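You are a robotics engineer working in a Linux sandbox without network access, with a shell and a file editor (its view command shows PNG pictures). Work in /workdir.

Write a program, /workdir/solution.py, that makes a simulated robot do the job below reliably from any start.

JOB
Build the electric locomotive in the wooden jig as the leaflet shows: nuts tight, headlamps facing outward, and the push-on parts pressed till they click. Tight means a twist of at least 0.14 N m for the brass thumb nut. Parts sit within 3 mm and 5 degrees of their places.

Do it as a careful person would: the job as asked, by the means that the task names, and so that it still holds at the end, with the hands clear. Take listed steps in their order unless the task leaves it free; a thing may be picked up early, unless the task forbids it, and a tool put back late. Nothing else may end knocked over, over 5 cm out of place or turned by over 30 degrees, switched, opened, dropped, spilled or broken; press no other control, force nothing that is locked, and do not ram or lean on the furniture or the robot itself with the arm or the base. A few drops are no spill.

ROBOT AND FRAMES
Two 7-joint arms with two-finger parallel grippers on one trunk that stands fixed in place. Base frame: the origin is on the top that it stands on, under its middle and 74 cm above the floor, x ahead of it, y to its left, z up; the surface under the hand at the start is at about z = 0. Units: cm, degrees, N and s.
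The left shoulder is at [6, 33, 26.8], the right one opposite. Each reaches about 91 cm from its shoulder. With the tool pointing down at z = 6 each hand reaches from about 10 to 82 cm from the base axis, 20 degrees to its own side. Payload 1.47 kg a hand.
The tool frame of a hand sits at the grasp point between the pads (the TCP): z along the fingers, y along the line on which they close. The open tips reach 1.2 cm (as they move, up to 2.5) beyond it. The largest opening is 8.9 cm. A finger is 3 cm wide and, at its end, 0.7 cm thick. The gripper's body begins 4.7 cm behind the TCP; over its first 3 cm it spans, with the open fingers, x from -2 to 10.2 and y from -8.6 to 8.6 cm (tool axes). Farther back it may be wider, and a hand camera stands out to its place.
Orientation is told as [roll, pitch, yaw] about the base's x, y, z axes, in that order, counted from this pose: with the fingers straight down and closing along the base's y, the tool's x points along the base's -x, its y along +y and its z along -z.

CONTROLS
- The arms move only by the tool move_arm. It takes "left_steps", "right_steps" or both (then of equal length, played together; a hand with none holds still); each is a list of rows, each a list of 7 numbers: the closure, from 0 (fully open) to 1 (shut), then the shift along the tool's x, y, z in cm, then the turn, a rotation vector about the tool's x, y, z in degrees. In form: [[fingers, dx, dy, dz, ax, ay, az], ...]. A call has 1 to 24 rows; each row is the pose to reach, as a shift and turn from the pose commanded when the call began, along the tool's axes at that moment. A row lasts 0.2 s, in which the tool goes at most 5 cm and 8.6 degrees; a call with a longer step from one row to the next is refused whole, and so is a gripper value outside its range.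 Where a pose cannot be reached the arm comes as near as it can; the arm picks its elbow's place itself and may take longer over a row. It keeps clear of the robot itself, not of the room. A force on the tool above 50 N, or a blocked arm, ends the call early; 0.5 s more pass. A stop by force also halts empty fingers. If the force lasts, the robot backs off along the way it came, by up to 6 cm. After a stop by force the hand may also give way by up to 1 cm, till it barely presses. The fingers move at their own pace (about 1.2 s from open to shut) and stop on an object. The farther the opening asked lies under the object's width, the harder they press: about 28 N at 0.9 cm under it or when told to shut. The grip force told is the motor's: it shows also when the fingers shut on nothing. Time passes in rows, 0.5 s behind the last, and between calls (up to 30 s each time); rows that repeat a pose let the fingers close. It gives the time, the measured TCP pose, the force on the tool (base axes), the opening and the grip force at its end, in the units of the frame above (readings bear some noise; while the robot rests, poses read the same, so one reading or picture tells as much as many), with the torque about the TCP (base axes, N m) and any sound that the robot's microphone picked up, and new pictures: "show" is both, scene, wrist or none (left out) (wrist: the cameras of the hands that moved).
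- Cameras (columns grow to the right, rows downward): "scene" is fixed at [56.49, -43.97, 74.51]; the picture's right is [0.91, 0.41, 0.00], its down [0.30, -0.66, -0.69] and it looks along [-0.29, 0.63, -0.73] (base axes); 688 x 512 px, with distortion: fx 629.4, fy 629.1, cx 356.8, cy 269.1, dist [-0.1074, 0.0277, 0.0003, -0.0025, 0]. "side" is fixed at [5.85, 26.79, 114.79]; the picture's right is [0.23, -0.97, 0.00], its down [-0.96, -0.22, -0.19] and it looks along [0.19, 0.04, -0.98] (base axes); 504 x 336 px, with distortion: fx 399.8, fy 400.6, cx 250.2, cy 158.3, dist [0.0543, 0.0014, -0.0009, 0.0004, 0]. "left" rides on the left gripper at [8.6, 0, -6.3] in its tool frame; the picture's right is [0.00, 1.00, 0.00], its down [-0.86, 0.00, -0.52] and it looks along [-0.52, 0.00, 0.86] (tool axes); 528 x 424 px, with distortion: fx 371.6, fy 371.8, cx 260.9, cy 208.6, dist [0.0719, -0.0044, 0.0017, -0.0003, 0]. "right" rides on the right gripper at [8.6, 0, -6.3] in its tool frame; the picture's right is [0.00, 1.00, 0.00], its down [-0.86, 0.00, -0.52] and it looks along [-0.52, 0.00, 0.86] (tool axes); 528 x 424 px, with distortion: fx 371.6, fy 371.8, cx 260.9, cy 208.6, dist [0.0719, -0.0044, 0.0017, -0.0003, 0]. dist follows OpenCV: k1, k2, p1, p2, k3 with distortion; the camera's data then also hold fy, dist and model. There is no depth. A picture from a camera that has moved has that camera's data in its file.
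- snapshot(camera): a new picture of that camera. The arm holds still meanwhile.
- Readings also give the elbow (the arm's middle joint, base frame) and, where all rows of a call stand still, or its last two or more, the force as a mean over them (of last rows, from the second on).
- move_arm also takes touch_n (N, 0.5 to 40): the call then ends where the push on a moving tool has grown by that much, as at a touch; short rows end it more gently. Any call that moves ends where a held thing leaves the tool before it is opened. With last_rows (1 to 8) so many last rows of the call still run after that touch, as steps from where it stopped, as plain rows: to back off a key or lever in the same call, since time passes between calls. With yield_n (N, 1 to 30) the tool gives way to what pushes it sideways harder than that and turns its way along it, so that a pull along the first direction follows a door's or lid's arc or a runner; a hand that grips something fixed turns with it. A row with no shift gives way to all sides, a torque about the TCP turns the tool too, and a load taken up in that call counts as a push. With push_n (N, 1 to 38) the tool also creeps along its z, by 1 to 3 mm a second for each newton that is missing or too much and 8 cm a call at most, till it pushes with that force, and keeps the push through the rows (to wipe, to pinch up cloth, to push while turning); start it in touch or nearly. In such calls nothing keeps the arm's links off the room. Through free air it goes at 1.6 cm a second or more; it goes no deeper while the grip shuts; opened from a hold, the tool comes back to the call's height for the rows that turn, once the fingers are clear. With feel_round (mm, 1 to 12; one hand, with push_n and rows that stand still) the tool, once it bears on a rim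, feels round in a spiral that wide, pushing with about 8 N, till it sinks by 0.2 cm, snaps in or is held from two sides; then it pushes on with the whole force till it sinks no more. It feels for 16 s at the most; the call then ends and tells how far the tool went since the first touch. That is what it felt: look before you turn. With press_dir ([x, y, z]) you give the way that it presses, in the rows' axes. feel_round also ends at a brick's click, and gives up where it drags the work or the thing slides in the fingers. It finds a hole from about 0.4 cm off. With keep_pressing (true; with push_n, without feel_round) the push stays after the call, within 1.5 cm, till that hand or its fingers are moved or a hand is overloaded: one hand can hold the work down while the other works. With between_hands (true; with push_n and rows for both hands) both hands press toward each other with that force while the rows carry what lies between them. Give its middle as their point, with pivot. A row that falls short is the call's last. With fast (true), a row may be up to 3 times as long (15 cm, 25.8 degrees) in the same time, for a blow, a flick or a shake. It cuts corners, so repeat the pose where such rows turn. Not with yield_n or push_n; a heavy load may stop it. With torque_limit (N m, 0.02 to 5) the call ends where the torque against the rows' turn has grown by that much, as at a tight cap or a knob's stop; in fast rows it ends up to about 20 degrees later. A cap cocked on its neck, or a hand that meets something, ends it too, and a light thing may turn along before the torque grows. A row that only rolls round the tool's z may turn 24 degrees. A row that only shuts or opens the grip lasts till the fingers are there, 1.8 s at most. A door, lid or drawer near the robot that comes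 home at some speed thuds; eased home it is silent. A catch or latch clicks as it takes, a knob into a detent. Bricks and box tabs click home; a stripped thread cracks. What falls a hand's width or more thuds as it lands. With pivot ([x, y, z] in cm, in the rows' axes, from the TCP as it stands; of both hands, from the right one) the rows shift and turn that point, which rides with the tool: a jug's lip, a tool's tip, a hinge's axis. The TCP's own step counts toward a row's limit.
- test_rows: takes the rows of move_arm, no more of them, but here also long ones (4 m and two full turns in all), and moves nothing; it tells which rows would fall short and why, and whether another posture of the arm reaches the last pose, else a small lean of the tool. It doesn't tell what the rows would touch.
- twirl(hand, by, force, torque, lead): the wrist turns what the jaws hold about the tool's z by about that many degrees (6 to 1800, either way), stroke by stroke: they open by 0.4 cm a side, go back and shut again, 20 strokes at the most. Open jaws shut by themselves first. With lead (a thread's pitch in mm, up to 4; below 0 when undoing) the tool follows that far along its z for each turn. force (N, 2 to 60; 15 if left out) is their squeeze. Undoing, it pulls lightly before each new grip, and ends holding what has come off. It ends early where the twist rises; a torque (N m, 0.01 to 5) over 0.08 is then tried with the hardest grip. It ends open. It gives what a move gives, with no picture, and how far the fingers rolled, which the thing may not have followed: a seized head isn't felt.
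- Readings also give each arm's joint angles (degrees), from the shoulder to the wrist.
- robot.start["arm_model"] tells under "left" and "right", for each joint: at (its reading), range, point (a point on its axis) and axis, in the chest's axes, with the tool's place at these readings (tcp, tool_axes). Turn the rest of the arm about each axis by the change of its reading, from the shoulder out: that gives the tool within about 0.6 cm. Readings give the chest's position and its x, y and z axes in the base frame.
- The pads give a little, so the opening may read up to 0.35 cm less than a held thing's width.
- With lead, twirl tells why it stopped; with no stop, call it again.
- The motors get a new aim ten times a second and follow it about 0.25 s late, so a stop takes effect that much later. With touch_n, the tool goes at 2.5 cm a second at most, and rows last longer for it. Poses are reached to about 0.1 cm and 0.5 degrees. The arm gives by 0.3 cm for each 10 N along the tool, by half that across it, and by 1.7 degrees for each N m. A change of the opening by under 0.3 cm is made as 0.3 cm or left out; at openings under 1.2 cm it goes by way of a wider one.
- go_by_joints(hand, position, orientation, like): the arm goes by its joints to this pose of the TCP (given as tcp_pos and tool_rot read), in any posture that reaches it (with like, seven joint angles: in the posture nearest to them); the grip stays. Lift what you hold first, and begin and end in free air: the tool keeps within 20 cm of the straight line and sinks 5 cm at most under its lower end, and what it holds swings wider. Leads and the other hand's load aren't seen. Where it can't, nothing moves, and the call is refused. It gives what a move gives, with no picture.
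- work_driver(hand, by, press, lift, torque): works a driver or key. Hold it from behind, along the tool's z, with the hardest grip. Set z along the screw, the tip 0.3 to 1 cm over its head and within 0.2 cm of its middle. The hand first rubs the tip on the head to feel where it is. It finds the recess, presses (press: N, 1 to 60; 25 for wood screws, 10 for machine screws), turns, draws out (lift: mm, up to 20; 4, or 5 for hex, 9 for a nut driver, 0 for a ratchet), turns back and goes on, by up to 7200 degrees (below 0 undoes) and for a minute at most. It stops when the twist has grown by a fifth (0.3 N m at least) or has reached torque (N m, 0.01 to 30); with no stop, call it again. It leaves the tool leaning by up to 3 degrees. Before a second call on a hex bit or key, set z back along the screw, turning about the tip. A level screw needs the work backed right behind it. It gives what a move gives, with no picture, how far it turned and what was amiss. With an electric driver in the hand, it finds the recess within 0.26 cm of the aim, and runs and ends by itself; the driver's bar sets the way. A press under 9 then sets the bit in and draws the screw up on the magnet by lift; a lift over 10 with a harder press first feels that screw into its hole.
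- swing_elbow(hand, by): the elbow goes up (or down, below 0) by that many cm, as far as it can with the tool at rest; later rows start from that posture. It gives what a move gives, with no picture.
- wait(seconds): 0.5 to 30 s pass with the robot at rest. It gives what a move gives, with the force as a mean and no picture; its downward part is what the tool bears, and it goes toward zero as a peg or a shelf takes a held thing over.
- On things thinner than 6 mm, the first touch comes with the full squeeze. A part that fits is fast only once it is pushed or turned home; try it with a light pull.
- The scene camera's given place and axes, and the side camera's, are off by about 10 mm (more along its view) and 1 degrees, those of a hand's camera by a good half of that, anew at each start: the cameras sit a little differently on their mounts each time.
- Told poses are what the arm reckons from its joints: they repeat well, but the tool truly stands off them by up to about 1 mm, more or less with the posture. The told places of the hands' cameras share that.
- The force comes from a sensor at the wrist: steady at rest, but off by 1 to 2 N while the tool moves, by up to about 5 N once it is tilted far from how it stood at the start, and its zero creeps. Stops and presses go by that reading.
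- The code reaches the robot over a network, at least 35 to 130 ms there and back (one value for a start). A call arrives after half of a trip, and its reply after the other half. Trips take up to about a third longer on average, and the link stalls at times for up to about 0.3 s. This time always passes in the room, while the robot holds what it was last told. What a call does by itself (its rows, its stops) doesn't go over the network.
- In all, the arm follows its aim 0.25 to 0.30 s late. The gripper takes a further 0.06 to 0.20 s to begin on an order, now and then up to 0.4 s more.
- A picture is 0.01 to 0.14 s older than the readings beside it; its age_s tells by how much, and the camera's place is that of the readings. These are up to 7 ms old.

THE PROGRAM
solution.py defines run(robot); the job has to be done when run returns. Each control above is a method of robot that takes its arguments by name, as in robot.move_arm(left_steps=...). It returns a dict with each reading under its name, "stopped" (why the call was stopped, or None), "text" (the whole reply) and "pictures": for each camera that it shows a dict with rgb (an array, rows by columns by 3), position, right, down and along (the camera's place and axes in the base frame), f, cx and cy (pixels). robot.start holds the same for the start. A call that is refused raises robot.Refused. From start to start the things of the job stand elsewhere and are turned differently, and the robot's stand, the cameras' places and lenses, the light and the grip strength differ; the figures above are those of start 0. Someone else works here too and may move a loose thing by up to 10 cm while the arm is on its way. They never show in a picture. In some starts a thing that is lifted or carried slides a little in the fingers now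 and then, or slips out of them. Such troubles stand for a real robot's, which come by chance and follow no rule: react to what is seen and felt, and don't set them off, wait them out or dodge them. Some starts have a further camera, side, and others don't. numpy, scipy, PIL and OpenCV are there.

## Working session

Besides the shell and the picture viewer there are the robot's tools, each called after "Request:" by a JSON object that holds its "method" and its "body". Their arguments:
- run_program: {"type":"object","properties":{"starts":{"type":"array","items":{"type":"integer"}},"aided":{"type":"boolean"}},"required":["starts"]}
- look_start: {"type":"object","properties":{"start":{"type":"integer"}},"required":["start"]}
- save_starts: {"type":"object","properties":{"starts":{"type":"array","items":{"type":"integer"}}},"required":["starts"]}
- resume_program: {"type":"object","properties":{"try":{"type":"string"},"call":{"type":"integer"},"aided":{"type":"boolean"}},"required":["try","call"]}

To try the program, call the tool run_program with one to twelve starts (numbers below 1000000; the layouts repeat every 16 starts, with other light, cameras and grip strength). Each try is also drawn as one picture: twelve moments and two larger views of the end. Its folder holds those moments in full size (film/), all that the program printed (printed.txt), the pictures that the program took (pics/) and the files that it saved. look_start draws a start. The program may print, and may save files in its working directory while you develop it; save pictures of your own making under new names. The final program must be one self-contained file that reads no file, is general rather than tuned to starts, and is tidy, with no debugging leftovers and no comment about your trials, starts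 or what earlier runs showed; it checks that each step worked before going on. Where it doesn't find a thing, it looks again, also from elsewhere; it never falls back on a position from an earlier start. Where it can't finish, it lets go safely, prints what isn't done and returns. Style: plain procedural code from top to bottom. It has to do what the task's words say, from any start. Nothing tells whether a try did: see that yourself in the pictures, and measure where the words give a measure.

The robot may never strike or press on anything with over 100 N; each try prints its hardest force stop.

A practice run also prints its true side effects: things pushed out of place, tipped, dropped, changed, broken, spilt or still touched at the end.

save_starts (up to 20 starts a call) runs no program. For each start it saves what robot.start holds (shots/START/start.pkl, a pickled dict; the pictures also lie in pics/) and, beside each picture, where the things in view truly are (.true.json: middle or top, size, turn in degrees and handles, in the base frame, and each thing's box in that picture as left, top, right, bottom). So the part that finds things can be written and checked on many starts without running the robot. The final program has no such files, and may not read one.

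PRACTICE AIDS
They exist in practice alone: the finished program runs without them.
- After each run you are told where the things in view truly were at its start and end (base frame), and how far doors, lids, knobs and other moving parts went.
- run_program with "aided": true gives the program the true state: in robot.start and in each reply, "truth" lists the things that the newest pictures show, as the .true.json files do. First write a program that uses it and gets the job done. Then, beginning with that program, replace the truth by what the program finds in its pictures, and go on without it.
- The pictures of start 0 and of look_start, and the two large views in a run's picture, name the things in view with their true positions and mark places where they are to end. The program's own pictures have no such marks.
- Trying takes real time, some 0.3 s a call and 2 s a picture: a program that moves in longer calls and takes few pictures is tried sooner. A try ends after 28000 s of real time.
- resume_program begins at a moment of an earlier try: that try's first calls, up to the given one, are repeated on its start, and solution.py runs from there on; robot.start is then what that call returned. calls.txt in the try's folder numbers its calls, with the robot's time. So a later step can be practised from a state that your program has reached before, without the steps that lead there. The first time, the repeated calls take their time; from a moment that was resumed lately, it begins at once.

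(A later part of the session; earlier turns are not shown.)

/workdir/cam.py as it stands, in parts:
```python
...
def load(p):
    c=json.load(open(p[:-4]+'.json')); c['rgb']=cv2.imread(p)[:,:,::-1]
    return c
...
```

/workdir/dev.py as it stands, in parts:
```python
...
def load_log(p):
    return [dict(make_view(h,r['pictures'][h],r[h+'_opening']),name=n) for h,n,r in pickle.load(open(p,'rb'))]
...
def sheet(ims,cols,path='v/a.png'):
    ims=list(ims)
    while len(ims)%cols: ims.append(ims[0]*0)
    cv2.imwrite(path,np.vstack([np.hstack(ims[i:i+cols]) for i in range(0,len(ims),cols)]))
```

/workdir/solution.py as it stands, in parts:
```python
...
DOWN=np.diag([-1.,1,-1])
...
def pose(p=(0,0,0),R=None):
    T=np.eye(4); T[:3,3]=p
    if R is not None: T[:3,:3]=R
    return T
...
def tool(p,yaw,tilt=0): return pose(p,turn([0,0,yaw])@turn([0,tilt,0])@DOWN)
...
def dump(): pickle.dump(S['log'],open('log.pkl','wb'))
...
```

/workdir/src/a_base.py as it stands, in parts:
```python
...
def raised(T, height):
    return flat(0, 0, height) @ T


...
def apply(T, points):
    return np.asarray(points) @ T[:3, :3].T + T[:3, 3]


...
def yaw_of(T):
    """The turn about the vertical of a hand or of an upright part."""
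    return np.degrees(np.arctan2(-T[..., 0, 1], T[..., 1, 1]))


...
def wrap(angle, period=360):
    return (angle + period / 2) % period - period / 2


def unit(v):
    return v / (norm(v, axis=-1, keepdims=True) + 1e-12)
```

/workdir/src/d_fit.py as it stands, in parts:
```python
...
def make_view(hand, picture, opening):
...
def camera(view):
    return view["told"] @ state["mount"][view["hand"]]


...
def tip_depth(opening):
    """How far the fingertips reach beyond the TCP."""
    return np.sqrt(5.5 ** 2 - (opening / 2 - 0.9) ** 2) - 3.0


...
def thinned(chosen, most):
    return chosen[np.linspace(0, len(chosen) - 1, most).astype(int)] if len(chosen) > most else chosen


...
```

View /workdir/v/a.png

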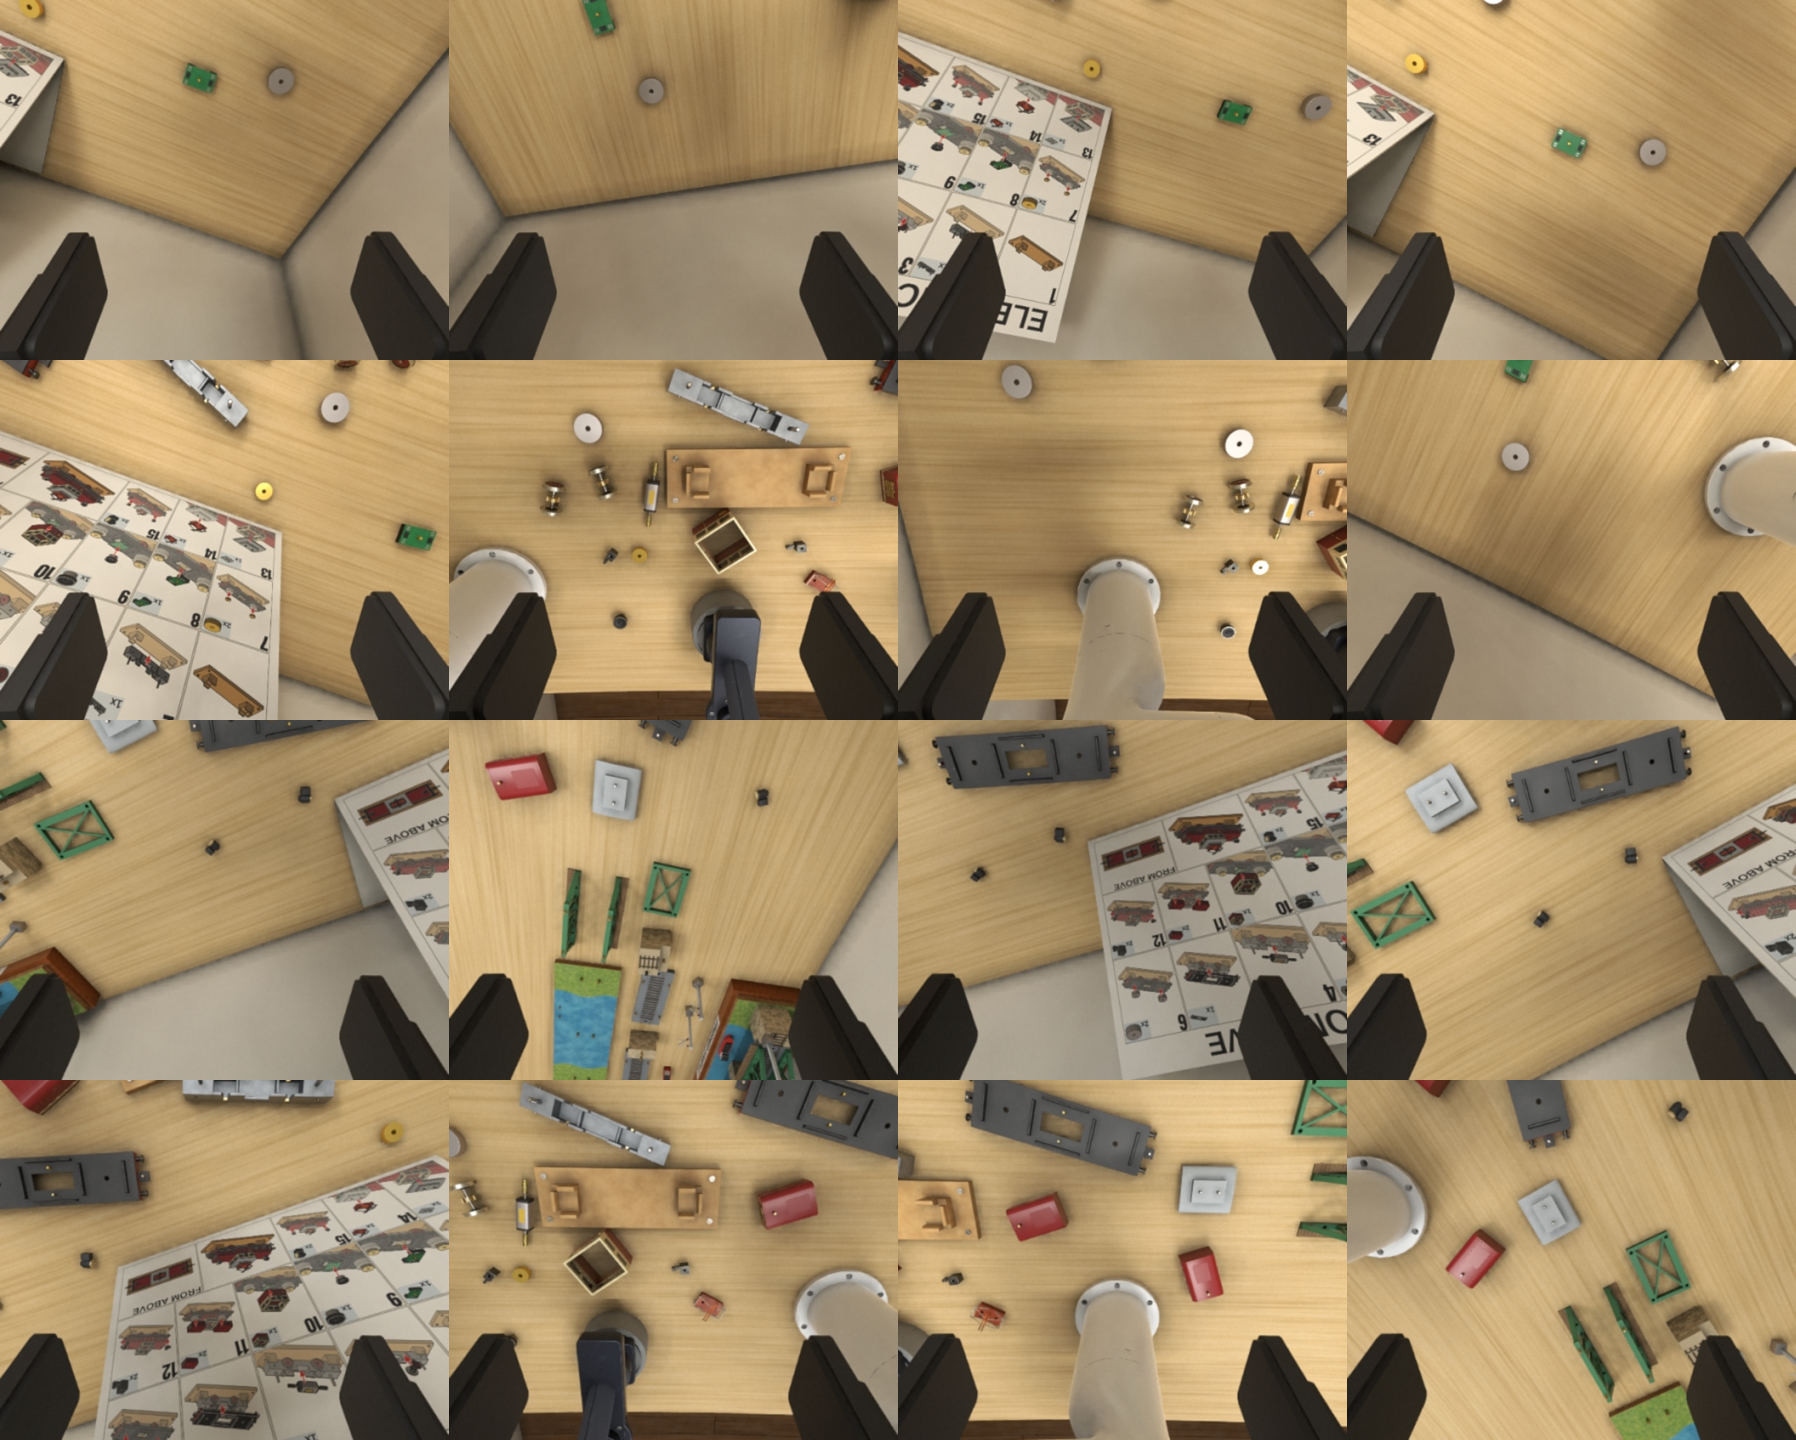

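```bash
cd /workdir
cat > t2.py <<'EOF'
from dev import *
np.set_printoptions(suppress=True,linewidth=200,precision=1)
for s in range(16):
    r=pickle.load(open(f'shots/{s}/start.pkl','rb')); P={}
    for f in glob.glob(f'shots/{s}/pics/*.true.json'):
        t=json.load(open(f)); t=t if isinstance(t,list) else t['things']
        for x in t: P[x['name'],tuple(x['centre'])]=x['centre']
    P=np.array(list(P.values())); d=np.minimum(norm(P[:,:2]-[6,33],axis=1),norm(P[:,:2]-[6,-33],axis=1))
    print(s,r['left_tcp_pos'],r['left_tool_rot'][2],r['right_tcp_pos'],r['right_tool_rot'][2],len(P),P.min(0),P.max(0),d.min().round(),d.max().round())
m=r['arm_model']['left']; print(np.array(m['range']).tolist(),np.array(m['point']),m['tcp'])
print({k for k,_ in P.items()} if 0 else '')
EOF
python t2.py
```

```text
0 [6.87, 73.04, 30.65] 0.0 [38.65, 6.35, 30.21] 0.0 16 [10.7 -6.   0.6] [62.4 73.4  2.8] 15.0 65.0
1 [45.99, -4.98, 22.9] 0.0 [39.58, -50.43, 33.73] 0.1 16 [ -0.1 -44.6   0.6] [40.4 44.9  2.8] 14.0 41.0
2 [6.82, 73.04, 27.81] 0.0 [38.69, 5.95, 30.42] 0.0 16 [11.   3.7  0.6] [50.9 73.6  2.8] 17.0 61.0
3 [45.1, 10.41, 28.19] 0.2 [39.41, -24.33, 28.67] -0.2 16 [ 12.7 -41.6   0.6] [63.3 34.2  2.8] 13.0 58.0
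4 [46.24, 0.26, 28.01] 0.0 [45.57, -42.92, 26.11] 0.1 16 [ 13.8 -46.6   0.6] [62.6 35.5  2.8] 14.0 57.0
5 [40.48, 22.43, 28.36] 0.0 [42.48, -18.33, 25.98] 0.1 16 [  5.6 -37.3   0.6] [51.4 49.1  2.8] 11.0 47.0
6 [36.54, 14.06, 31.63] 0.0 [35.93, -15.64, 33.66] 0.1 16 [ 13.8 -42.7   0.6] [61.4 50.3  2.8] 11.0 56.0
7 [46.27, 0.17, 33.5] 0.0 [46.09, -44.44, 25.43] 0.1 16 [ 14.7 -41.1   0.6] [52.1 30.2  2.8] 12.0 49.0
8 [36.6, 13.92, 30.58] 0.0 [44.35, -22.22, 31.76] -0.1 16 [ 18.3 -34.    0.6] [63.8 44.8  2.8] 14.0 58.0
9 [37.53, 51.93, 34.5] 0.0 [38.88, 4.73, 35.51] 0.0 16 [10.3  6.7  0.6] [64.5 89.   2.8] 22.0 77.0
10 [42.16, 32.51, 24.98] 0.1 [55.57, -8.33, 27.34] 0.0 16 [  4.1 -26.3   0.6] [41.9 58.6  2.8] 16.0 43.0
11 [49.47, 4.63, 26.5] 0.1 [41.18, -29.07, 25.46] -0.1 16 [ 15.7 -40.5   0.6] [47.4 41.9  2.8] 12.0 52.0
12 [33.36, 20.6, 34.82] 0.1 [43.49, -15.77, 25.66] 0.0 16 [ 11.6 -34.2   0.6] [59.4 49.6  2.8] 12.0 54.0
13 [38.92, 4.37, 32.52] 0.1 [41.55, -42.83, 29.06] 0.0 16 [ 10.5 -40.4   0.6] [52.7 34.9  2.8] 18.0 47.0
14 [42.49, 18.24, 28.84] 0.0 [37.73, -10.7, 32.98] 0.0 16 [ 13.7 -21.2   0.6] [60.8 43.7  2.8] 16.0 55.0
15 [43.98, 14.4, 25.8] 0.1 [42.63, -26.6, 34.04] 0.2 16 [ 11.2 -42.3   0.6] [59.5 33.1  2.8] 16.0 54.0
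[[-175.0, 175.0], [-116.0, 118.0], [-175.0, 175.0], [-3.0, 181.0], [-175.0, 175.0], [-95.0, 178.0], [-175.0, 175.0]] [[ 6.  33.   0. ]
 [ 6.  33.   0. ]
 [ 2.  36.3 28.9]
 [ 6.7 34.  29.8]
 [37.3 17.9 23.7]
 [37.3 17.9 23.7]
 [44.  14.3 14. ]] [43.98, 14.37, -1.0]
```

```bash
cd /workdir && grep -A12 "== go_by_joints" runs/005_start1/log.txt | head -40 | cut -c1-260; grep -B0 -A3 "== go_by_joints" runs/005_start1/log.txt | grep -E "==|time_s" | head -20 | cut -c1-150; grep -A14 "== snapshot" runs/005_start1/log.txt | head -8| cut -c1-400; python -c "
import pickle
L=pickle.load(open('runs/005_start1/log.pkl','rb')); r=L[0][2]; print({k:(v if k!='pictures' else {a:b for a,b in v['left'].items() if a!='rgb'}) for k,v in r.items() if k!='text'})"
```

```text
== go_by_joints 1.64s {'hand': 'left', 'position': [40.0, 33.0, 36.0], 'orientation': [0.0, 0.0, 25.0], 'like': [0.02371821284035669, -26.359219397214257, -0.03341925261666897, 120.45554193050188, -0.00995774013198179, 85.90757952772968, -155.0047705521129]}
time_s: 4.0
left_tcp_pos: [39.91, 33.09, 35.94]
left_tool_rot: [0.1, -0.1, 25.0]
left_ft_force: [0.3, 0.1, -0.3]
left_ft_torque: [-0.02, 0.04, 0.0]
left_opening: 8.88
left_gripper_force: 0.0
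left_joint angles: [0.9, -26.5, -0.7, 120.7, -0.4, 85.8, -154.8]
left_elbow: [-2.41, 33.19, 55.42]
right_tcp_pos: [39.55, -50.38, 35.95]
right_tool_rot: [0.0, 0.1, 0.1]
right_ft_force: [0.0, -0.1, 0.0]
--
== go_by_joints 5.07s {'hand': 'right', 'position': [40.0, -33.0, 36.0], 'orientation': [0.0, 0.0, -25.0], 'like': [0.01832198227128309, -26.362193716243382, 0.0005560534528597629, 120.47042756205394, -0.0012174450326780661, 85.89175832663683, -154.99353812225
time_s: 10.6
left_tcp_pos: [40.0, 33.05, 35.94]
left_tool_rot: [0.0, -0.1, 25.0]
left_ft_force: [0.2, 0.0, -0.1]
left_ft_torque: [0.0, 0.02, 0.0]
left_opening: 8.88
left_gripper_force: 0.0
left_joint angles: [0.9, -26.4, -0.7, 120.6, -0.3, 85.8, -154.7]
left_elbow: [-2.32, 33.2, 55.42]
right_tcp_pos: [40.03, -32.97, 35.99]
right_tool_rot: [-0.1, 0.2, -25.1]
right_ft_force: [-0.1, 0.0, 0.3]
--
== go_by_joints 1.60s {'hand': 'left', 'position': [35.79424696851519, 36.63451705097002, 37.7], 'orientation': [0.0, 0.0, 25.0], 'like': [6.878120345425322, -33.94627249487342, -9.25235610922314, 122.50254575674806, -5.148509168342426, 91.09624693132842, -155
time_s: 11.6
left_tcp_pos: [35.79, 36.67, 37.68]
left_tool_rot: [-0.2, -0.1, 25.0]
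left_ft_force: [0.2, -0.1, 0.1]
left_ft_torque: [0.02, 0.02, 0.0]
left_opening: 8.88
left_gripper_force: 0.0
left_joint angles: [8.4, -34.3, -10.3, 122.7, -5.7, 91.0, -155.2]
left_elbow: [-6.0, 35.69, 53.88]
right_tcp_pos: [40.03, -32.98, 35.98]
right_tool_rot: [-0.1, 0.2, -25.1]
== go_by_joints 1.64s {'hand': 'left', 'position': [40.0, 33.0, 36.0], 'orientation': [0.0, 0.0, 25.0], 'like': [0.02371821284035669, -26.359219397214
time_s: 4.0
== go_by_joints 5.07s {'hand': 'right', 'position': [40.0, -33.0, 36.0], 'orientation': [0.0, 0.0, -25.0], 'like': [0.01832198227128309, -26.362193716
time_s: 10.6
== go_by_joints 1.60s {'hand': 'left', 'position': [35.79424696851519, 36.63451705097002, 37.7], 'orientation': [0.0, 0.0, 25.0], 'like': [6.878120345
time_s: 11.6
== go_by_joints 1.22s {'hand': 'left', 'position': [31.4933743279356, 41.46934667590499, 37.7], 'orientation': [0.0, 0.0, 80.0], 'like': [-18.38742846
time_s: 13.2
== go_by_joints 1.47s {'hand': 'left', 'position': [38.08135653875881, 16.94137323260075, 37.7], 'orientation': [0.0, 0.0, 19.999999999999996], 'like'
time_s: 15.0
== go_by_joints 1.35s {'hand': 'left', 'position': [41.132611823430665, 35.96331481790355, 33.13856325644802], 'orientation': [0.0, 19.99999999999999,
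time_s: 17.1
== go_by_joints 1.11s {'hand': 'left', 'position': [45.56921013489901, 10.0270267174769, 33.13856325644803], 'orientation': [1.5902773407317584e-15, 2
time_s: 18.4
== go_by_joints 4.06s {'hand': 'left', 'position': [22.624636843396672, 8.000000000000002, 34.30233682808749], 'orientation': [0.0, 10.000000000000002
time_s: 23.3
== go_by_joints 1.62s {'hand': 'left', 'position': [24.624636843396672, 33.0, 34.30233682808749], 'orientation': [0.0, 10.000000000000002, 180.0], 'li
time_s: 25.4
== go_by_joints 2.82s {'hand': 'left', 'position': [26.66179893902995, 45.781933843480466, 33.688823506497194], 'orientation': [0.0, 14.99999999999999
time_s: 28.3
== snapshot 0.93s {'camera': 'left'}
taken
== go_by_joints 1.22s {'hand': 'left', 'position': [31.4933743279356, 41.46934667590499, 37.7], 'orientation': [0.0, 0.0, 80.0], 'like': [-18.38742846264915, -39.330599424696935, -0.0005085507017777274, 126.25002725858288, 0.003777346176187578, 93.08447801496371, -118.38709061750426]}
time_s: 13.2
left_tcp_pos: [31.5, 41.48, 37.65]
left_tool_rot: [-0.1, -0.1, 80.0]
left_ft_force: [0.4, 0.3, -0.1]
left_ft_torque: [-0.04, 0.06, -0.01]
{'stopped': None, 'time_s': 11.6, 'left_tcp_pos': [35.79, 36.67, 37.68], 'left_tool_rot': [-0.2, -0.1, 25.0], 'left_ft_force': [0.2, -0.1, 0.1], 'left_ft_torque': [0.02, 0.02, 0.0], 'left_opening': 8.88, 'left_gripper_force': 0.0, 'left_joint angles': [8.4, -34.3, -10.3, 122.7, -5.7, 91.0, -155.2], 'left_elbow': [-6.0, 35.69, 53.88], 'right_tcp_pos': [40.03, -32.98, 35.98], 'right_tool_rot': [-0.1, 0.2, -25.1], 'right_ft_force': [0.0, 0.1, 0.1], 'right_ft_torque': [0.0, 0.0, -0.01], 'right_opening': 8.88, 'right_gripper_force': 0.1, 'right_joint angles': [2.1, -26.1, -1.5, 120.2, -0.7, 86.1, -154.1], 'right_elbow': [-2.18, -33.4, 55.39], 'chest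 position': [-0.01, -0.01, 26.81], 'chest axes': [[1.0, 0.0001, 0.0], [-0.0001, 1.0, 0.0], [0.0, 0.0, 1.0]], 'pictures': {'position': array([27.98, 33.08, 43.91]), 'right': array([-0.4222,  0.9065, -0.0013]), 'down': array([0.7745, 0.3614, 0.5192]), 'along': array([ 0.4711,  0.2182, -0.8547]), 'f': 371.6, 'cx': 260.9, 'cy': 208.6, 'fy': 371.8, 'dist': array([ 0.0719, -0.0044,  0.0017, -0.0003,  0.    ]), 'model': 'radial', 'age_s': 0.028}, 'taken': ''}
```

```bash
cd /workdir && cat > src/e_arm.py <<'EOF'


# ---------------------------------------------------------------- the arms

WIDEST = 8.89


class Trouble(Exception):
    """A step did not go as planned."""


def command(name, **arguments):
    try:
        reply = getattr(state["robot"], name)(**arguments)
    except state["robot"].Refused as refusal:
        raise Trouble(f"{name} was refused: {refusal}")
    if "left_tcp_pos" in reply:
        state["reading"] = reply
    return reply


def reading(hand, name):
    return np.array(state["reading"][f"{hand}_{name}"], float)


def hand_pose(hand):
    T = pose(reading(hand, "tcp_pos"))
    T[:3, :3] = Rotation.from_euler("xyz", reading(hand, "tool_rot"), degrees=True).as_matrix() @ DOWN
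    return T


def side_of(hand):
    return 1 if hand == "left" else -1


def other(hand):
    return HANDS[hand == "left"]


def shoulder(hand):
    return np.add(state["arms"][hand]["point"][0], state["chest"])


def forward(hand, angles):
    """For rows of joint angles: the tool's poses, and a point and the axis of each joint."""
    arm = state["arms"][hand]
    turns = np.radians(np.atleast_2d(angles) - arm["at"])[..., None, None]
    T, points, axes = pose(state["chest"]), [], []
    for joint, (point, axis) in enumerate(zip(np.array(arm["point"]), unit(np.array(arm["axis"])))):
        K = np.cross(np.eye(3), axis)
        step = np.tile(np.eye(4), (len(turns), 1, 1))
        step[:, :3, :3] += np.sin(turns[:, joint]) * K + (1 - np.cos(turns[:, joint])) * (K @ K)
        step[:, :3, 3] = point - step[:, :3, :3] @ point
        T = T @ step
        points.append(T[:, :3, :3] @ point + T[:, :3, 3])
        axes.append(T[:, :3, :3] @ axis)
    grasp = pose(arm["tcp"])
    grasp[:3, :3] = np.transpose(arm["tool_axes"])
    return T @ grasp, np.stack(points, 1), np.stack(axes, 1)


def inverse(hand, poses, near=None):
    """Joint angles with the elbow up for tool poses, and the strain of each posture (infinite if out of reach)."""
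    poses = np.reshape(poses, (-1, 4, 4))
    low, high = np.transpose(state["arms"][hand]["range"])
    wrist = poses[:, :3, 3] - 25 * poses[:, :3, 2] - shoulder(hand)
    bearing, radius = np.degrees(np.arctan2(wrist[:, 1], wrist[:, 0])), norm(wrist[:, :2], axis=1)
    q = np.zeros((len(poses), 7))
    q[:, 0] = -side_of(hand) * bearing
    q[:, 1] = np.interp(radius, [20, 45, 70], [-50, 0, 55])
    q[:, 3] = np.interp(radius, [20, 45, 70], [165, 125, 40])
    q[:, 5] = 180 - q[:, 1] - q[:, 3]
    q[:, 6] = side_of(hand) * wrap(yaw_of(poses) - bearing - 180)
    if near is not None:
        q[:] = near
    for _ in range(22):
        T, points, axes = forward(hand, q)
        twist = Rotation.from_matrix(poses[:, :3, :3] @ T[:, :3, :3].transpose(0, 2, 1)).as_rotvec()
        error = np.c_[poses[:, :3, 3] - T[:, :3, 3], 30 * twist]
        J = np.concatenate([np.cross(axes, T[:, None, :3, 3] - points), 30 * axes], 2)
        excess = np.radians(q - np.clip(q, low + 20, high - 20))
        spring = np.where(excess != 0, 0.3, 0.0)
        pull = spring * excess
        spring[:, 2] += 0.02
        pull[:, 2] += 0.02 * np.radians(q[:, 2])
        damped = J @ J.transpose(0, 2, 1) + (spring + 0.05)[:, :, None] * np.eye(7)
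        step = np.degrees(np.linalg.solve(damped, J @ error[..., None] - pull[..., None])[..., 0])
        q = np.clip(q + step * np.minimum(1, 20 / (np.abs(step).max(1, keepdims=True) + 1e-9)), low + 3, high - 3)
    spare = np.minimum(q - low, high - q)
    spare[:, 3] = np.minimum(spare[:, 3], q[:, 3] - 18)
    strain = (np.clip(1 - spare / 35, 0, None) ** 2).sum(1) * 3 + (q[:, 2] / 40) ** 2 + (q[:, 4] / 90) ** 2
    return q, np.where((norm(error, axis=1) < 0.1) & (spare.min(1) > 7), strain, np.inf)


def glide(hand, goal, step=4.5, hold=0, **options):
    """Moves the tool in a straight line; options go to move_arm."""
    way = gap(hand_pose(hand), goal)
    count = int(max(1, np.ceil(norm(way[:3]) / step), np.ceil(norm(way[3:]) / 8)))
    if count + hold > 24:
        reply = glide(hand, hand_pose(hand) @ pose(way[:3] / 2, way[3:] / 2), step, **options)
        return reply if reply["stopped"] else glide(hand, goal, step, hold, **options)
    rows = [[state["closure"][hand], *(way * min(k / count, 1)).tolist()] for k in range(1, count + hold + 1)]
    return command("move_arm", **{hand + "_steps": rows}, **options)


def set_fingers(hand, opening):
    state["closure"][hand] = float(np.clip(1 - opening / WIDEST, 0, 1))
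    command("move_arm", **{hand + "_steps": [[state["closure"][hand], 0, 0, 0, 0, 0, 0]] * 2})
    return float(reading(hand, "opening"))


def look(hand):
    command("wait", seconds=0.5)
    return make_view(hand, command("snapshot", camera=hand)["pictures"][hand], float(reading(hand, "opening")))
EOF
cat > src/f_room.py <<'EOF'


# ---------------------------------------------------------------- keeping clear

CELL = 0.25
CORNER = np.array([-36.0, -84.0])
GRID = CORNER + CELL * (np.stack(np.meshgrid(np.arange(512), np.arange(800), indexing="ij"), -1) + 0.5)
TALL = 200.0
BALLS = np.array([5.5, 5.5, 9.5, 6.5, 6.5, 7.5, 6.5, 6.5, 6.5, 7.0, 5.0, 6.0, 4.5, 3.0])


def cells(points, size=CELL):
    i = np.floor((points[..., :2] - CORNER) / size).astype(np.int32)
    return tuple(np.clip(i[..., k], 0, int(GRID.shape[k] * CELL / size) - 1) for k in (0, 1))


def spread(heights, size, count):
    """A height map grown sideways and upward, cell by cell."""
    layers = []
    for k in range(count):
        heights = cv2.dilate(heights, cv2.getStructuringElement(cv2.MORPH_CROSS if k % 2 else cv2.MORPH_RECT, (3, 3)))
        layers.append(np.where(heights > 0, heights + np.float32(k * size), 0).astype(np.float16))
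    return np.stack(layers, -1)


def obstacles(but=None):
    """The heights of all that stands on the table, finely for the hand and coarsely for the arm."""
    heights = state["clutter"].copy()
    for thing in state["things"]:
        if thing is not but:
            points = apply(thing["pose"], np.vstack([MODELS[thing["kind"]][key] for key in ("skin", "edge")]))
            np.maximum.at(heights, cells(points), points[:, 2])
    coarse = heights.reshape(len(heights) // 4, 4, -1, 4).max((1, 3))
    return spread(heights, CELL, 10), spread(coarse, 1.0, 14)


def room(layers, size, points):
    """How far points stay from the obstacles, as far as the layers tell."""
    return (points[..., 2, None] > layers[cells(points, size)]).sum(-1) * size


def lattice(xs, ys, zs):
    return np.stack(np.meshgrid(xs, ys, zs), -1).reshape(-1, 3)


def finger_points(opening):
    tip, half = tip_depth(opening), opening / 2
    one = np.vstack([lattice(np.linspace(-1.5, 1.5, 7), [half, half + 0.7], [tip]),
                     lattice([-1.5, 1.5], [half, half + 0.7], tip - np.arange(0.5, 4.1, 0.7)),
                     lattice([-0.9, -0.3, 0.3, 0.9], [half + 1.4], [tip - 1.1, tip - 2.5, tip - 4])])
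    return np.vstack([one, one * [1, -1, 1]])


def body_points(opening):
    knuckle, depth = np.interp(opening, [0, WIDEST], [5.6, 8.6]), np.interp(opening, [0, WIDEST], [-4.2, -6.0])
    links = [(x, y, z) for x in (-1.3, 0, 1.3) for y, z in np.linspace((opening / 2 + 1.4, tip_depth(opening) - 4),
                                                                       (knuckle, depth), 5)]
    one = np.vstack([links, lattice([-2, 0, 2], np.linspace(0, 5.2, 5), [-4.5]),
                     lattice([-3.6, 3.6], [0, 2.6, 5.2], [-11, -14]), lattice([-5.5, -3.1], [0, 1.3, 2.6], [-8.1, -11.6]),
                     lattice([4, 5.6, 7.2, 9, 10.8], [0, 1.3], [-6.2, -9.5])])
    return np.vstack([one, one * [1, -1, 1]])


def carried(poses, points):
    return np.einsum("nab,kb->nka", poses[:, :3, :3], points) + poses[:, None, :3, 3]


def balls(hand, angles):
    """The middles of balls of radius BALLS that cover an arm from its foot to the camera."""
    T, joints, _ = forward(hand, angles)
    top, upper, elbow, wrist = (joints[:, k] for k in (0, 2, 3, 4))
    links = [top - 20 * UP, top - 12 * UP, top, (top + upper) / 2, upper, elbow,
             (2 * elbow + wrist) / 3, (elbow + 2 * wrist) / 3, wrist]
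    ends = carried(T, np.array([(0, 0, -24), (0, 0, -16), (0, 0, -9), (0, 0, -2), (9, 0, -8)]))
    return np.concatenate([np.stack(links, 1), ends], 1)


def arm_room(hand, angles, maps):
    """How far the arm stays from the room, from itself and from the other arm."""
    own, beside = balls(hand, angles), balls(other(hand), reading(other(hand), "joint angles"))
    apart = norm(own[:, 3:, None] - beside, axis=-1) - BALLS[3:, None] - BALLS
    folded = norm(own[:, 8:, None] - own[:, None, :4], axis=-1) - BALLS[8:, None] - BALLS[:4]
    around = np.minimum(room(maps[1], 1.0, own[:, 3:11]), own[:, 3:11, 2]) - BALLS[3:11]
    return np.minimum.reduce([apart.min((1, 2)) - 2, folded.min((1, 2)) + 1, around.min(1)])


def hand_room(poses, points, maps, floor):
    """How far points that ride with the tool stay from obstacles; 0 where they come lower than floor."""
    points = carried(poses, points)
    return np.where(points[..., 2] > floor, room(maps[0], CELL, points), 0).min(1)
EOF
cat > src/g_move.py <<'EOF'


# ---------------------------------------------------------------- moving through free air

def load_points(hand):
    """Points on the fingers and on what they hold, in the tool's axes."""
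    points = finger_points(float(reading(hand, "opening")))
    if state["held"][hand]:
        thing, grip = state["held"][hand]
        skin = MODELS[thing["kind"]]["skin"]
        points = np.vstack([points, apply(grip, skin[thinned(np.arange(len(skin)), 400)])])
    return points


def sweep(stops):
    """Closely spaced joint angles on the way through the given ones."""
    return np.vstack([np.linspace(a, b, 2 + int((np.abs(b - a) * [1, 1, 0.5, 0.7, 0.4, 0.4, 0.2]).max() / 1.2))
                      for a, b in zip(stops, stops[1:])])


def way_is_clear(hand, stops, maps):
    """Whether the way by the joints keeps its distance, or at least as much of it as its two ends have."""
    angles = sweep(stops)
    poses = forward(hand, angles)[0]
    for gaps, wanted in ((arm_room(hand, angles, maps), 2.0), (hand_room(poses, load_points(hand), maps, 1.0), 1.5),
                         (hand_room(poses, body_points(float(reading(hand, "opening"))), maps, 1.0), 2.0)):
        ends = np.clip(gaps[[0, -1]], 0.25, wanted)
        ends[0] = min(ends[0], gaps[0]) if gaps[0] < 0 else ends[0]
        if (gaps < np.interp(np.linspace(0, 1, len(gaps)), [0, 0.25, 0.75, 1], [ends[0], max(ends.min(), 0.25), max(ends.min(), 0.25), ends[1]]) - 0.01).any():
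            return False
    return True


def at_height(T, height):
    return raised(T, max(0.0, height - T[2, 3]))


def around_shoulder(hand, bearing, radius, height):
    place = shoulder(hand)[:2] + radius * np.array([np.cos(np.radians(bearing)), np.sin(np.radians(bearing))])
    return tool((*place, height), bearing + 180)


def bearing_of(hand, T):
    x, y = T[:2, 3] - shoulder(hand)[:2]
    return np.degrees(np.arctan2(y, x))


def find_way(hand, goal, maps):
    """The lowest clear way to a pose: straight up, by the joints, straight down. None if there is none."""
    start, now = hand_pose(hand), reading(hand, "joint angles")
    for detour in (False, True):
        for height in (0, 8, 10, 12, 14, 16, 19, 22, 26, 30, 36):
            stops = [at_height(start, height), at_height(goal, height), goal]
            if detour:
                stops[1:1] = [around_shoulder(hand, bearing_of(hand, T), 35, max(T[2, 3], 12)) for T in stops[:2]]
            angles, strain = inverse(hand, stops)
            lift, reached = inverse(hand, stops[0], now)
            angles[0], strain[0] = (lift[0], reached[0]) if height > start[2, 3] else (now, 0)
            if np.isfinite(strain).all() and way_is_clear(hand, angles[:-1], maps):
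                if arm_room(hand, sweep(angles[-2:]), maps).min() > 0:
                    return stops[:-1], angles[:-1]
    return None


def checked(hand, reply, goal):
    if reply["stopped"] or norm(gap(hand_pose(hand), goal) * [1, 1, 1, 0.2, 0.2, 0.2]) > 1.0:
        raise Trouble(f"the {hand} arm stopped on its way: {reply['stopped']}")


def jump(hand, goal, angles):
    turn = Rotation.from_matrix(goal[:3, :3] @ DOWN).as_euler("xyz", degrees=True)
    checked(hand, command("go_by_joints", hand=hand, position=goal[:3, 3].tolist(), orientation=turn.tolist(),
                          like=angles.tolist()), goal)


def travel(hand, goal):
    way = find_way(hand, goal, obstacles())
    if way is None:
        raise Trouble(f"the {hand} arm has no clear way")
    stops, angles = way
    if stops[0][2, 3] > hand_pose(hand)[2, 3] + 0.2:
        checked(hand, glide(hand, stops[0]), stops[0])
    for stop, before, after in zip(stops[1:], angles, angles[1:]):
        pieces = 1 + int(abs(after[0] - before[0]) / 55)
        for between in np.linspace(before, after, pieces + 1)[1:-1]:
            jump(hand, forward(hand, between)[0][0], between)
        jump(hand, stop, after)
    if stops[-1][2, 3] > goal[2, 3] + 0.01:
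        checked(hand, glide(hand, goal, step=3.0), goal)


def camera_at(position, yaw, tilt):
    T = tool(position, yaw, tilt)
    T[:3, 3] -= T[:3, :3] @ MOUNT[:3, 3]
    return T
EOF
cat > build.py <<'EOF'
import sys,glob
parts=sorted(glob.glob('/workdir/src/[a-y]_*.py'))
s=''.join(open(p).read() for p in parts)
if len(sys.argv)>1:
    s+='\n\n'+open('/workdir/src/z_log.py').read()
    for a in sys.argv[1:]:
        if a!='log': s+='\n\n'+open(a).read()
open('/workdir/solution.py','w').write(s); print(len(s.splitlines()),'lines')
EOF
cat > src/z_log.py <<'EOF'
import time as _time, pickle as _pickle, traceback as _tb
np.set_printoptions(suppress=True, linewidth=220, precision=2)
_views = []
def note(*a):
    with open('log.txt', 'a') as f: print(f"[{state.get('calls',0)} t={state['reading']['time_s']:.0f} cpu={_time.process_time():.0f}]", *a, file=f)
_command = command
def command(name, **kw):
    state['calls'] = state.get('calls', 0) + 1
    try: r = _command(name, **kw)
    except Trouble as e: note('REFUSED', name, e); raise
    h = kw.get('hand') or ('left' if 'left_steps' in kw else 'right' if 'right_steps' in kw else None)
    if h:
        rest = [l for l in r['text'].split('\n') if not l.startswith(('left_', 'right_', 'chest', 'time_s'))]
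        rows = kw.get(h + '_steps')
        o = {k: v for k, v in kw.items() if k not in ('hand', 'like', 'position', 'orientation', h + '_steps')}
        note('  >', name, h[0], (len(rows), np.round(rows[-1], 2).tolist()) if rows else '', o, 'tcp', r[h + '_tcp_pos'], r[h + '_tool_rot'], 'F', r[h + '_ft_force'], 'M', r[h + '_ft_torque'], 'w', r[h + '_opening'], r[h + '_gripper_force'], 'q', np.round(r[h + '_joint angles']).astype(int).tolist(), rest)
    if 'truth' in r: state['truth'] = r['truth']
    return r
_look = look
def look(hand):
    v = _look(hand); v['number'] = state['views'] = state.get('views', -1) + 1
    with open('views.pkl', 'ab') as f:
        _pickle.dump({**{k: x for k, x in v.items() if k in ('hand','told','tool','opening','focal','centre','dist','number')}, 'rgb': cv2.imencode('.png', v['rgb'])[1], 'call': state['calls'], 'mount': dict(state['mount']), 'q': {h: reading(h, 'joint angles') for h in HANDS}, 'tcp': hand_pose(hand), 'held': state['held'][hand] and (state['held'][hand][0]['kind'], state['held'][hand][1]),
                      'things': [(t['kind'], t['pose']) for t in state['things']]}, f)
    note('  view', v['number'], hand)
    return v
EOF
cat > x_survey.py <<'EOF'
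def run(robot):
    state.update(robot=robot, reading=robot.start, arms=robot.start["arm_model"], chest=np.array(robot.start["chest position"]),
                 closure=dict.fromkeys(HANDS, 0.0), held=dict.fromkeys(HANDS), things=[], mount={h: np.eye(4) for h in HANDS})
    c = np.zeros(GRID.shape[:2], np.float32)
    c[(GRID[..., 0] > 60) | (GRID[..., 1] > 56) | (norm(GRID, axis=-1) < 6)] = TALL
    state['clutter'] = c
    for hand in HANDS:
        T = around_shoulder(hand, 0, 33, 33); jump(hand, T, inverse(hand, T)[0][0])
    for hand in HANDS:
        s = side_of(hand)
        for (x, y), yaw, tilt in (((33, 33), 180, 5), ((30, 8), 150, 8), ((50, 4), 150, 30), ((52, 34), 180, 30), ((32, 36), 60, 12), ((27, 36), 100, 12)):
            if s<0 and yaw==60: (x,y),yaw,tilt=(42,52),200,25
            if s<0 and yaw==100: (x,y),yaw,tilt=(24,60),230,10
            try:
                travel(hand, camera_at((x, y * s, 42), yaw * s, tilt)); look(hand)
            except Trouble as e: print(hand, x, y, e)
        if hand=='left': travel(hand, around_shoulder(hand, 10, 28, 36))
EOF
cat >> dev.py <<'EOF'
def load_views(d):
    out=[]
    with open(f'/workdir/runs/{d}/views.pkl','rb') as f:
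        while True:
            try: v=pickle.load(f)
            except EOFError: return out
            v['rgb']=cv2.imdecode(v['rgb'],1); out.append(v)
EOF
python build.py x_survey.py
cat > t2.py <<'EOF'
exec(open('solution.py').read())
import pickle,time
r=pickle.load(open('shots/1/start.pkl','rb'))
class Fake:
    start=r; Refused=KeyError
    def go_by_joints(s,hand,position,orientation,like):
        s.start=dict(s.start,stopped=None); s.start.update({hand+'_tcp_pos':position,hand+'_tool_rot':orientation,hand+'_joint angles':like}); print(hand,np.round(position),np.round(like)); return s.start
    def wait(s,seconds): return s.start
    def snapshot(s,camera): return dict(pictures=r['pictures'])
t=time.time(); run(Fake()); print(time.time()-t)
EOF
mkdir -p /tmp/w && cd /tmp/w && sed 's#solution.py#/workdir/solution.py#; s#shots/#/workdir/shots/#' /workdir/t2.py > t2.py && python t2.py
```

```text
832 lines
left [39. 33. 33.] [  0. -29.   0. 127.   0.  82.   0.]
right [ 39. -33.  33.] [  0. -29.   0. 127.  -0.  82.   0.]
left [25. 33. 35.] [ -0. -61.   0. 142.   0.  95.  -0.]
left 30 8 the left arm has no clear way
left [46.  6. 32.] [ 34. -20.   0. 133.  -4.  37.   7.]
left [48. 34. 32.] [ -2. -34.  -0. 144.   1.  40.  -2.]
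left [36. 42. 34.] [ -23.  -25.   -0.  121.    7.   93. -143.]
left 27 36 the left arm has no clear way
left [34. 38. 36.] [-10. -38.   0. 128.   0.  90.   0.]
right [ 25. -33.  35.] [  0. -61.   0. 142.  -0.  95.   0.]
right [ 23. -12.  35.] [ 53. -47.   0. 137.  -3.  82.  24.]
right [46. -6. 32.] [ 34. -20.   0. 133.  -4.  37.   7.]
right [ 48. -34.  32.] [ -2. -34.  -0. 144.   1.  40.  -2.]
right [ 37. -50.  33.] [-31. -44.  -0. 146.   6.  54. -14.]
right 24 60 the right arm has no clear way
4.381379127502441
```

```bash
cd /workdir && cat > t2.py <<'EOF'
from dev import *
ims=[]
for s in (0,1,4,9):
    V=load_log(f'runs/005_start{s}/log.pkl')
    for i in (0,5,9,14):
        v=V[i]; L=np.log(cv2.GaussianBlur(v['rgb'].astype(np.float32),(0,0),.8)+4); a=L[...,0]-L[...,1]; b=L[...,1]-L[...,2]
        ok=(b>.25)&(b<.75)&(a>.08)&(a<.3)&(L[...,1]>4.3); a0,b0,l0=np.median(a[ok]),np.median(b[ok]),np.median(L[...,1][ok]); print(s,i,v['hand'],round(a0,3),round(b0,3),round(l0,2),np.percentile(a[ok],[5,95]).round(3),np.percentile(b[ok],[5,95]).round(3),np.percentile(L[...,1][ok],[5,95]).round(2))
        if s in (0,9):
            ims+=[v['rgb'][:,:,::-1],np.clip(np.dstack([128+(b-b0)*400]*3),0,255).astype(np.uint8),np.clip(np.dstack([128+((a-a0)-.3*(b-b0))*1200]*3),0,255).astype(np.uint8)]
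sheet([cv2.resize(i,None,fx=.6,fy=.6,interpolation=cv2.INTER_AREA) for i in ims],6)
EOF
python t2.py
```

```text
0 0 left 0.204 0.402 5.09 [0.187 0.26 ] [0.349 0.443] [4.71 5.21]
0 5 left 0.19 0.364 5.22 [0.167 0.25 ] [0.332 0.429] [4.97 5.38]
0 9 right 0.217 0.396 5.12 [0.192 0.236] [0.345 0.435] [4.76 5.3 ]
0 14 right 0.213 0.387 5.14 [0.19  0.232] [0.351 0.43 ] [4.87 5.29]
1 0 left 0.196 0.396 4.97 [0.174 0.218] [0.361 0.425] [4.7  5.19]
1 5 left 0.179 0.371 5.11 [0.166 0.234] [0.329 0.412] [4.7  5.26]
1 9 right 0.159 0.341 5.11 [0.144 0.174] [0.303 0.38 ] [4.81 5.26]
1 14 right 0.156 0.332 5.2 [0.142 0.197] [0.297 0.378] [4.83 5.33]
4 0 left 0.222 0.432 4.92 [0.17  0.253] [0.276 0.467] [4.59 5.14]
4 5 left 0.215 0.408 5.08 [0.201 0.27 ] [0.369 0.455] [4.73 5.18]
4 9 right 0.195 0.38 5.16 [0.177 0.21 ] [0.349 0.422] [4.89 5.25]
4 14 right 0.195 0.379 5.08 [0.175 0.253] [0.347 0.436] [4.78 5.19]
9 0 left 0.222 0.416 4.98 [0.199 0.281] [0.333 0.475] [4.66 5.18]
9 5 left 0.21 0.384 5.17 [0.194 0.229] [0.352 0.427] [4.89 5.28]
9 9 right 0.157 0.371 4.9 [0.141 0.178] [0.329 0.407] [4.59 5.05]
9 14 right 0.154 0.363 5.02 [0.139 0.171] [0.324 0.399] [4.8  5.23]
```

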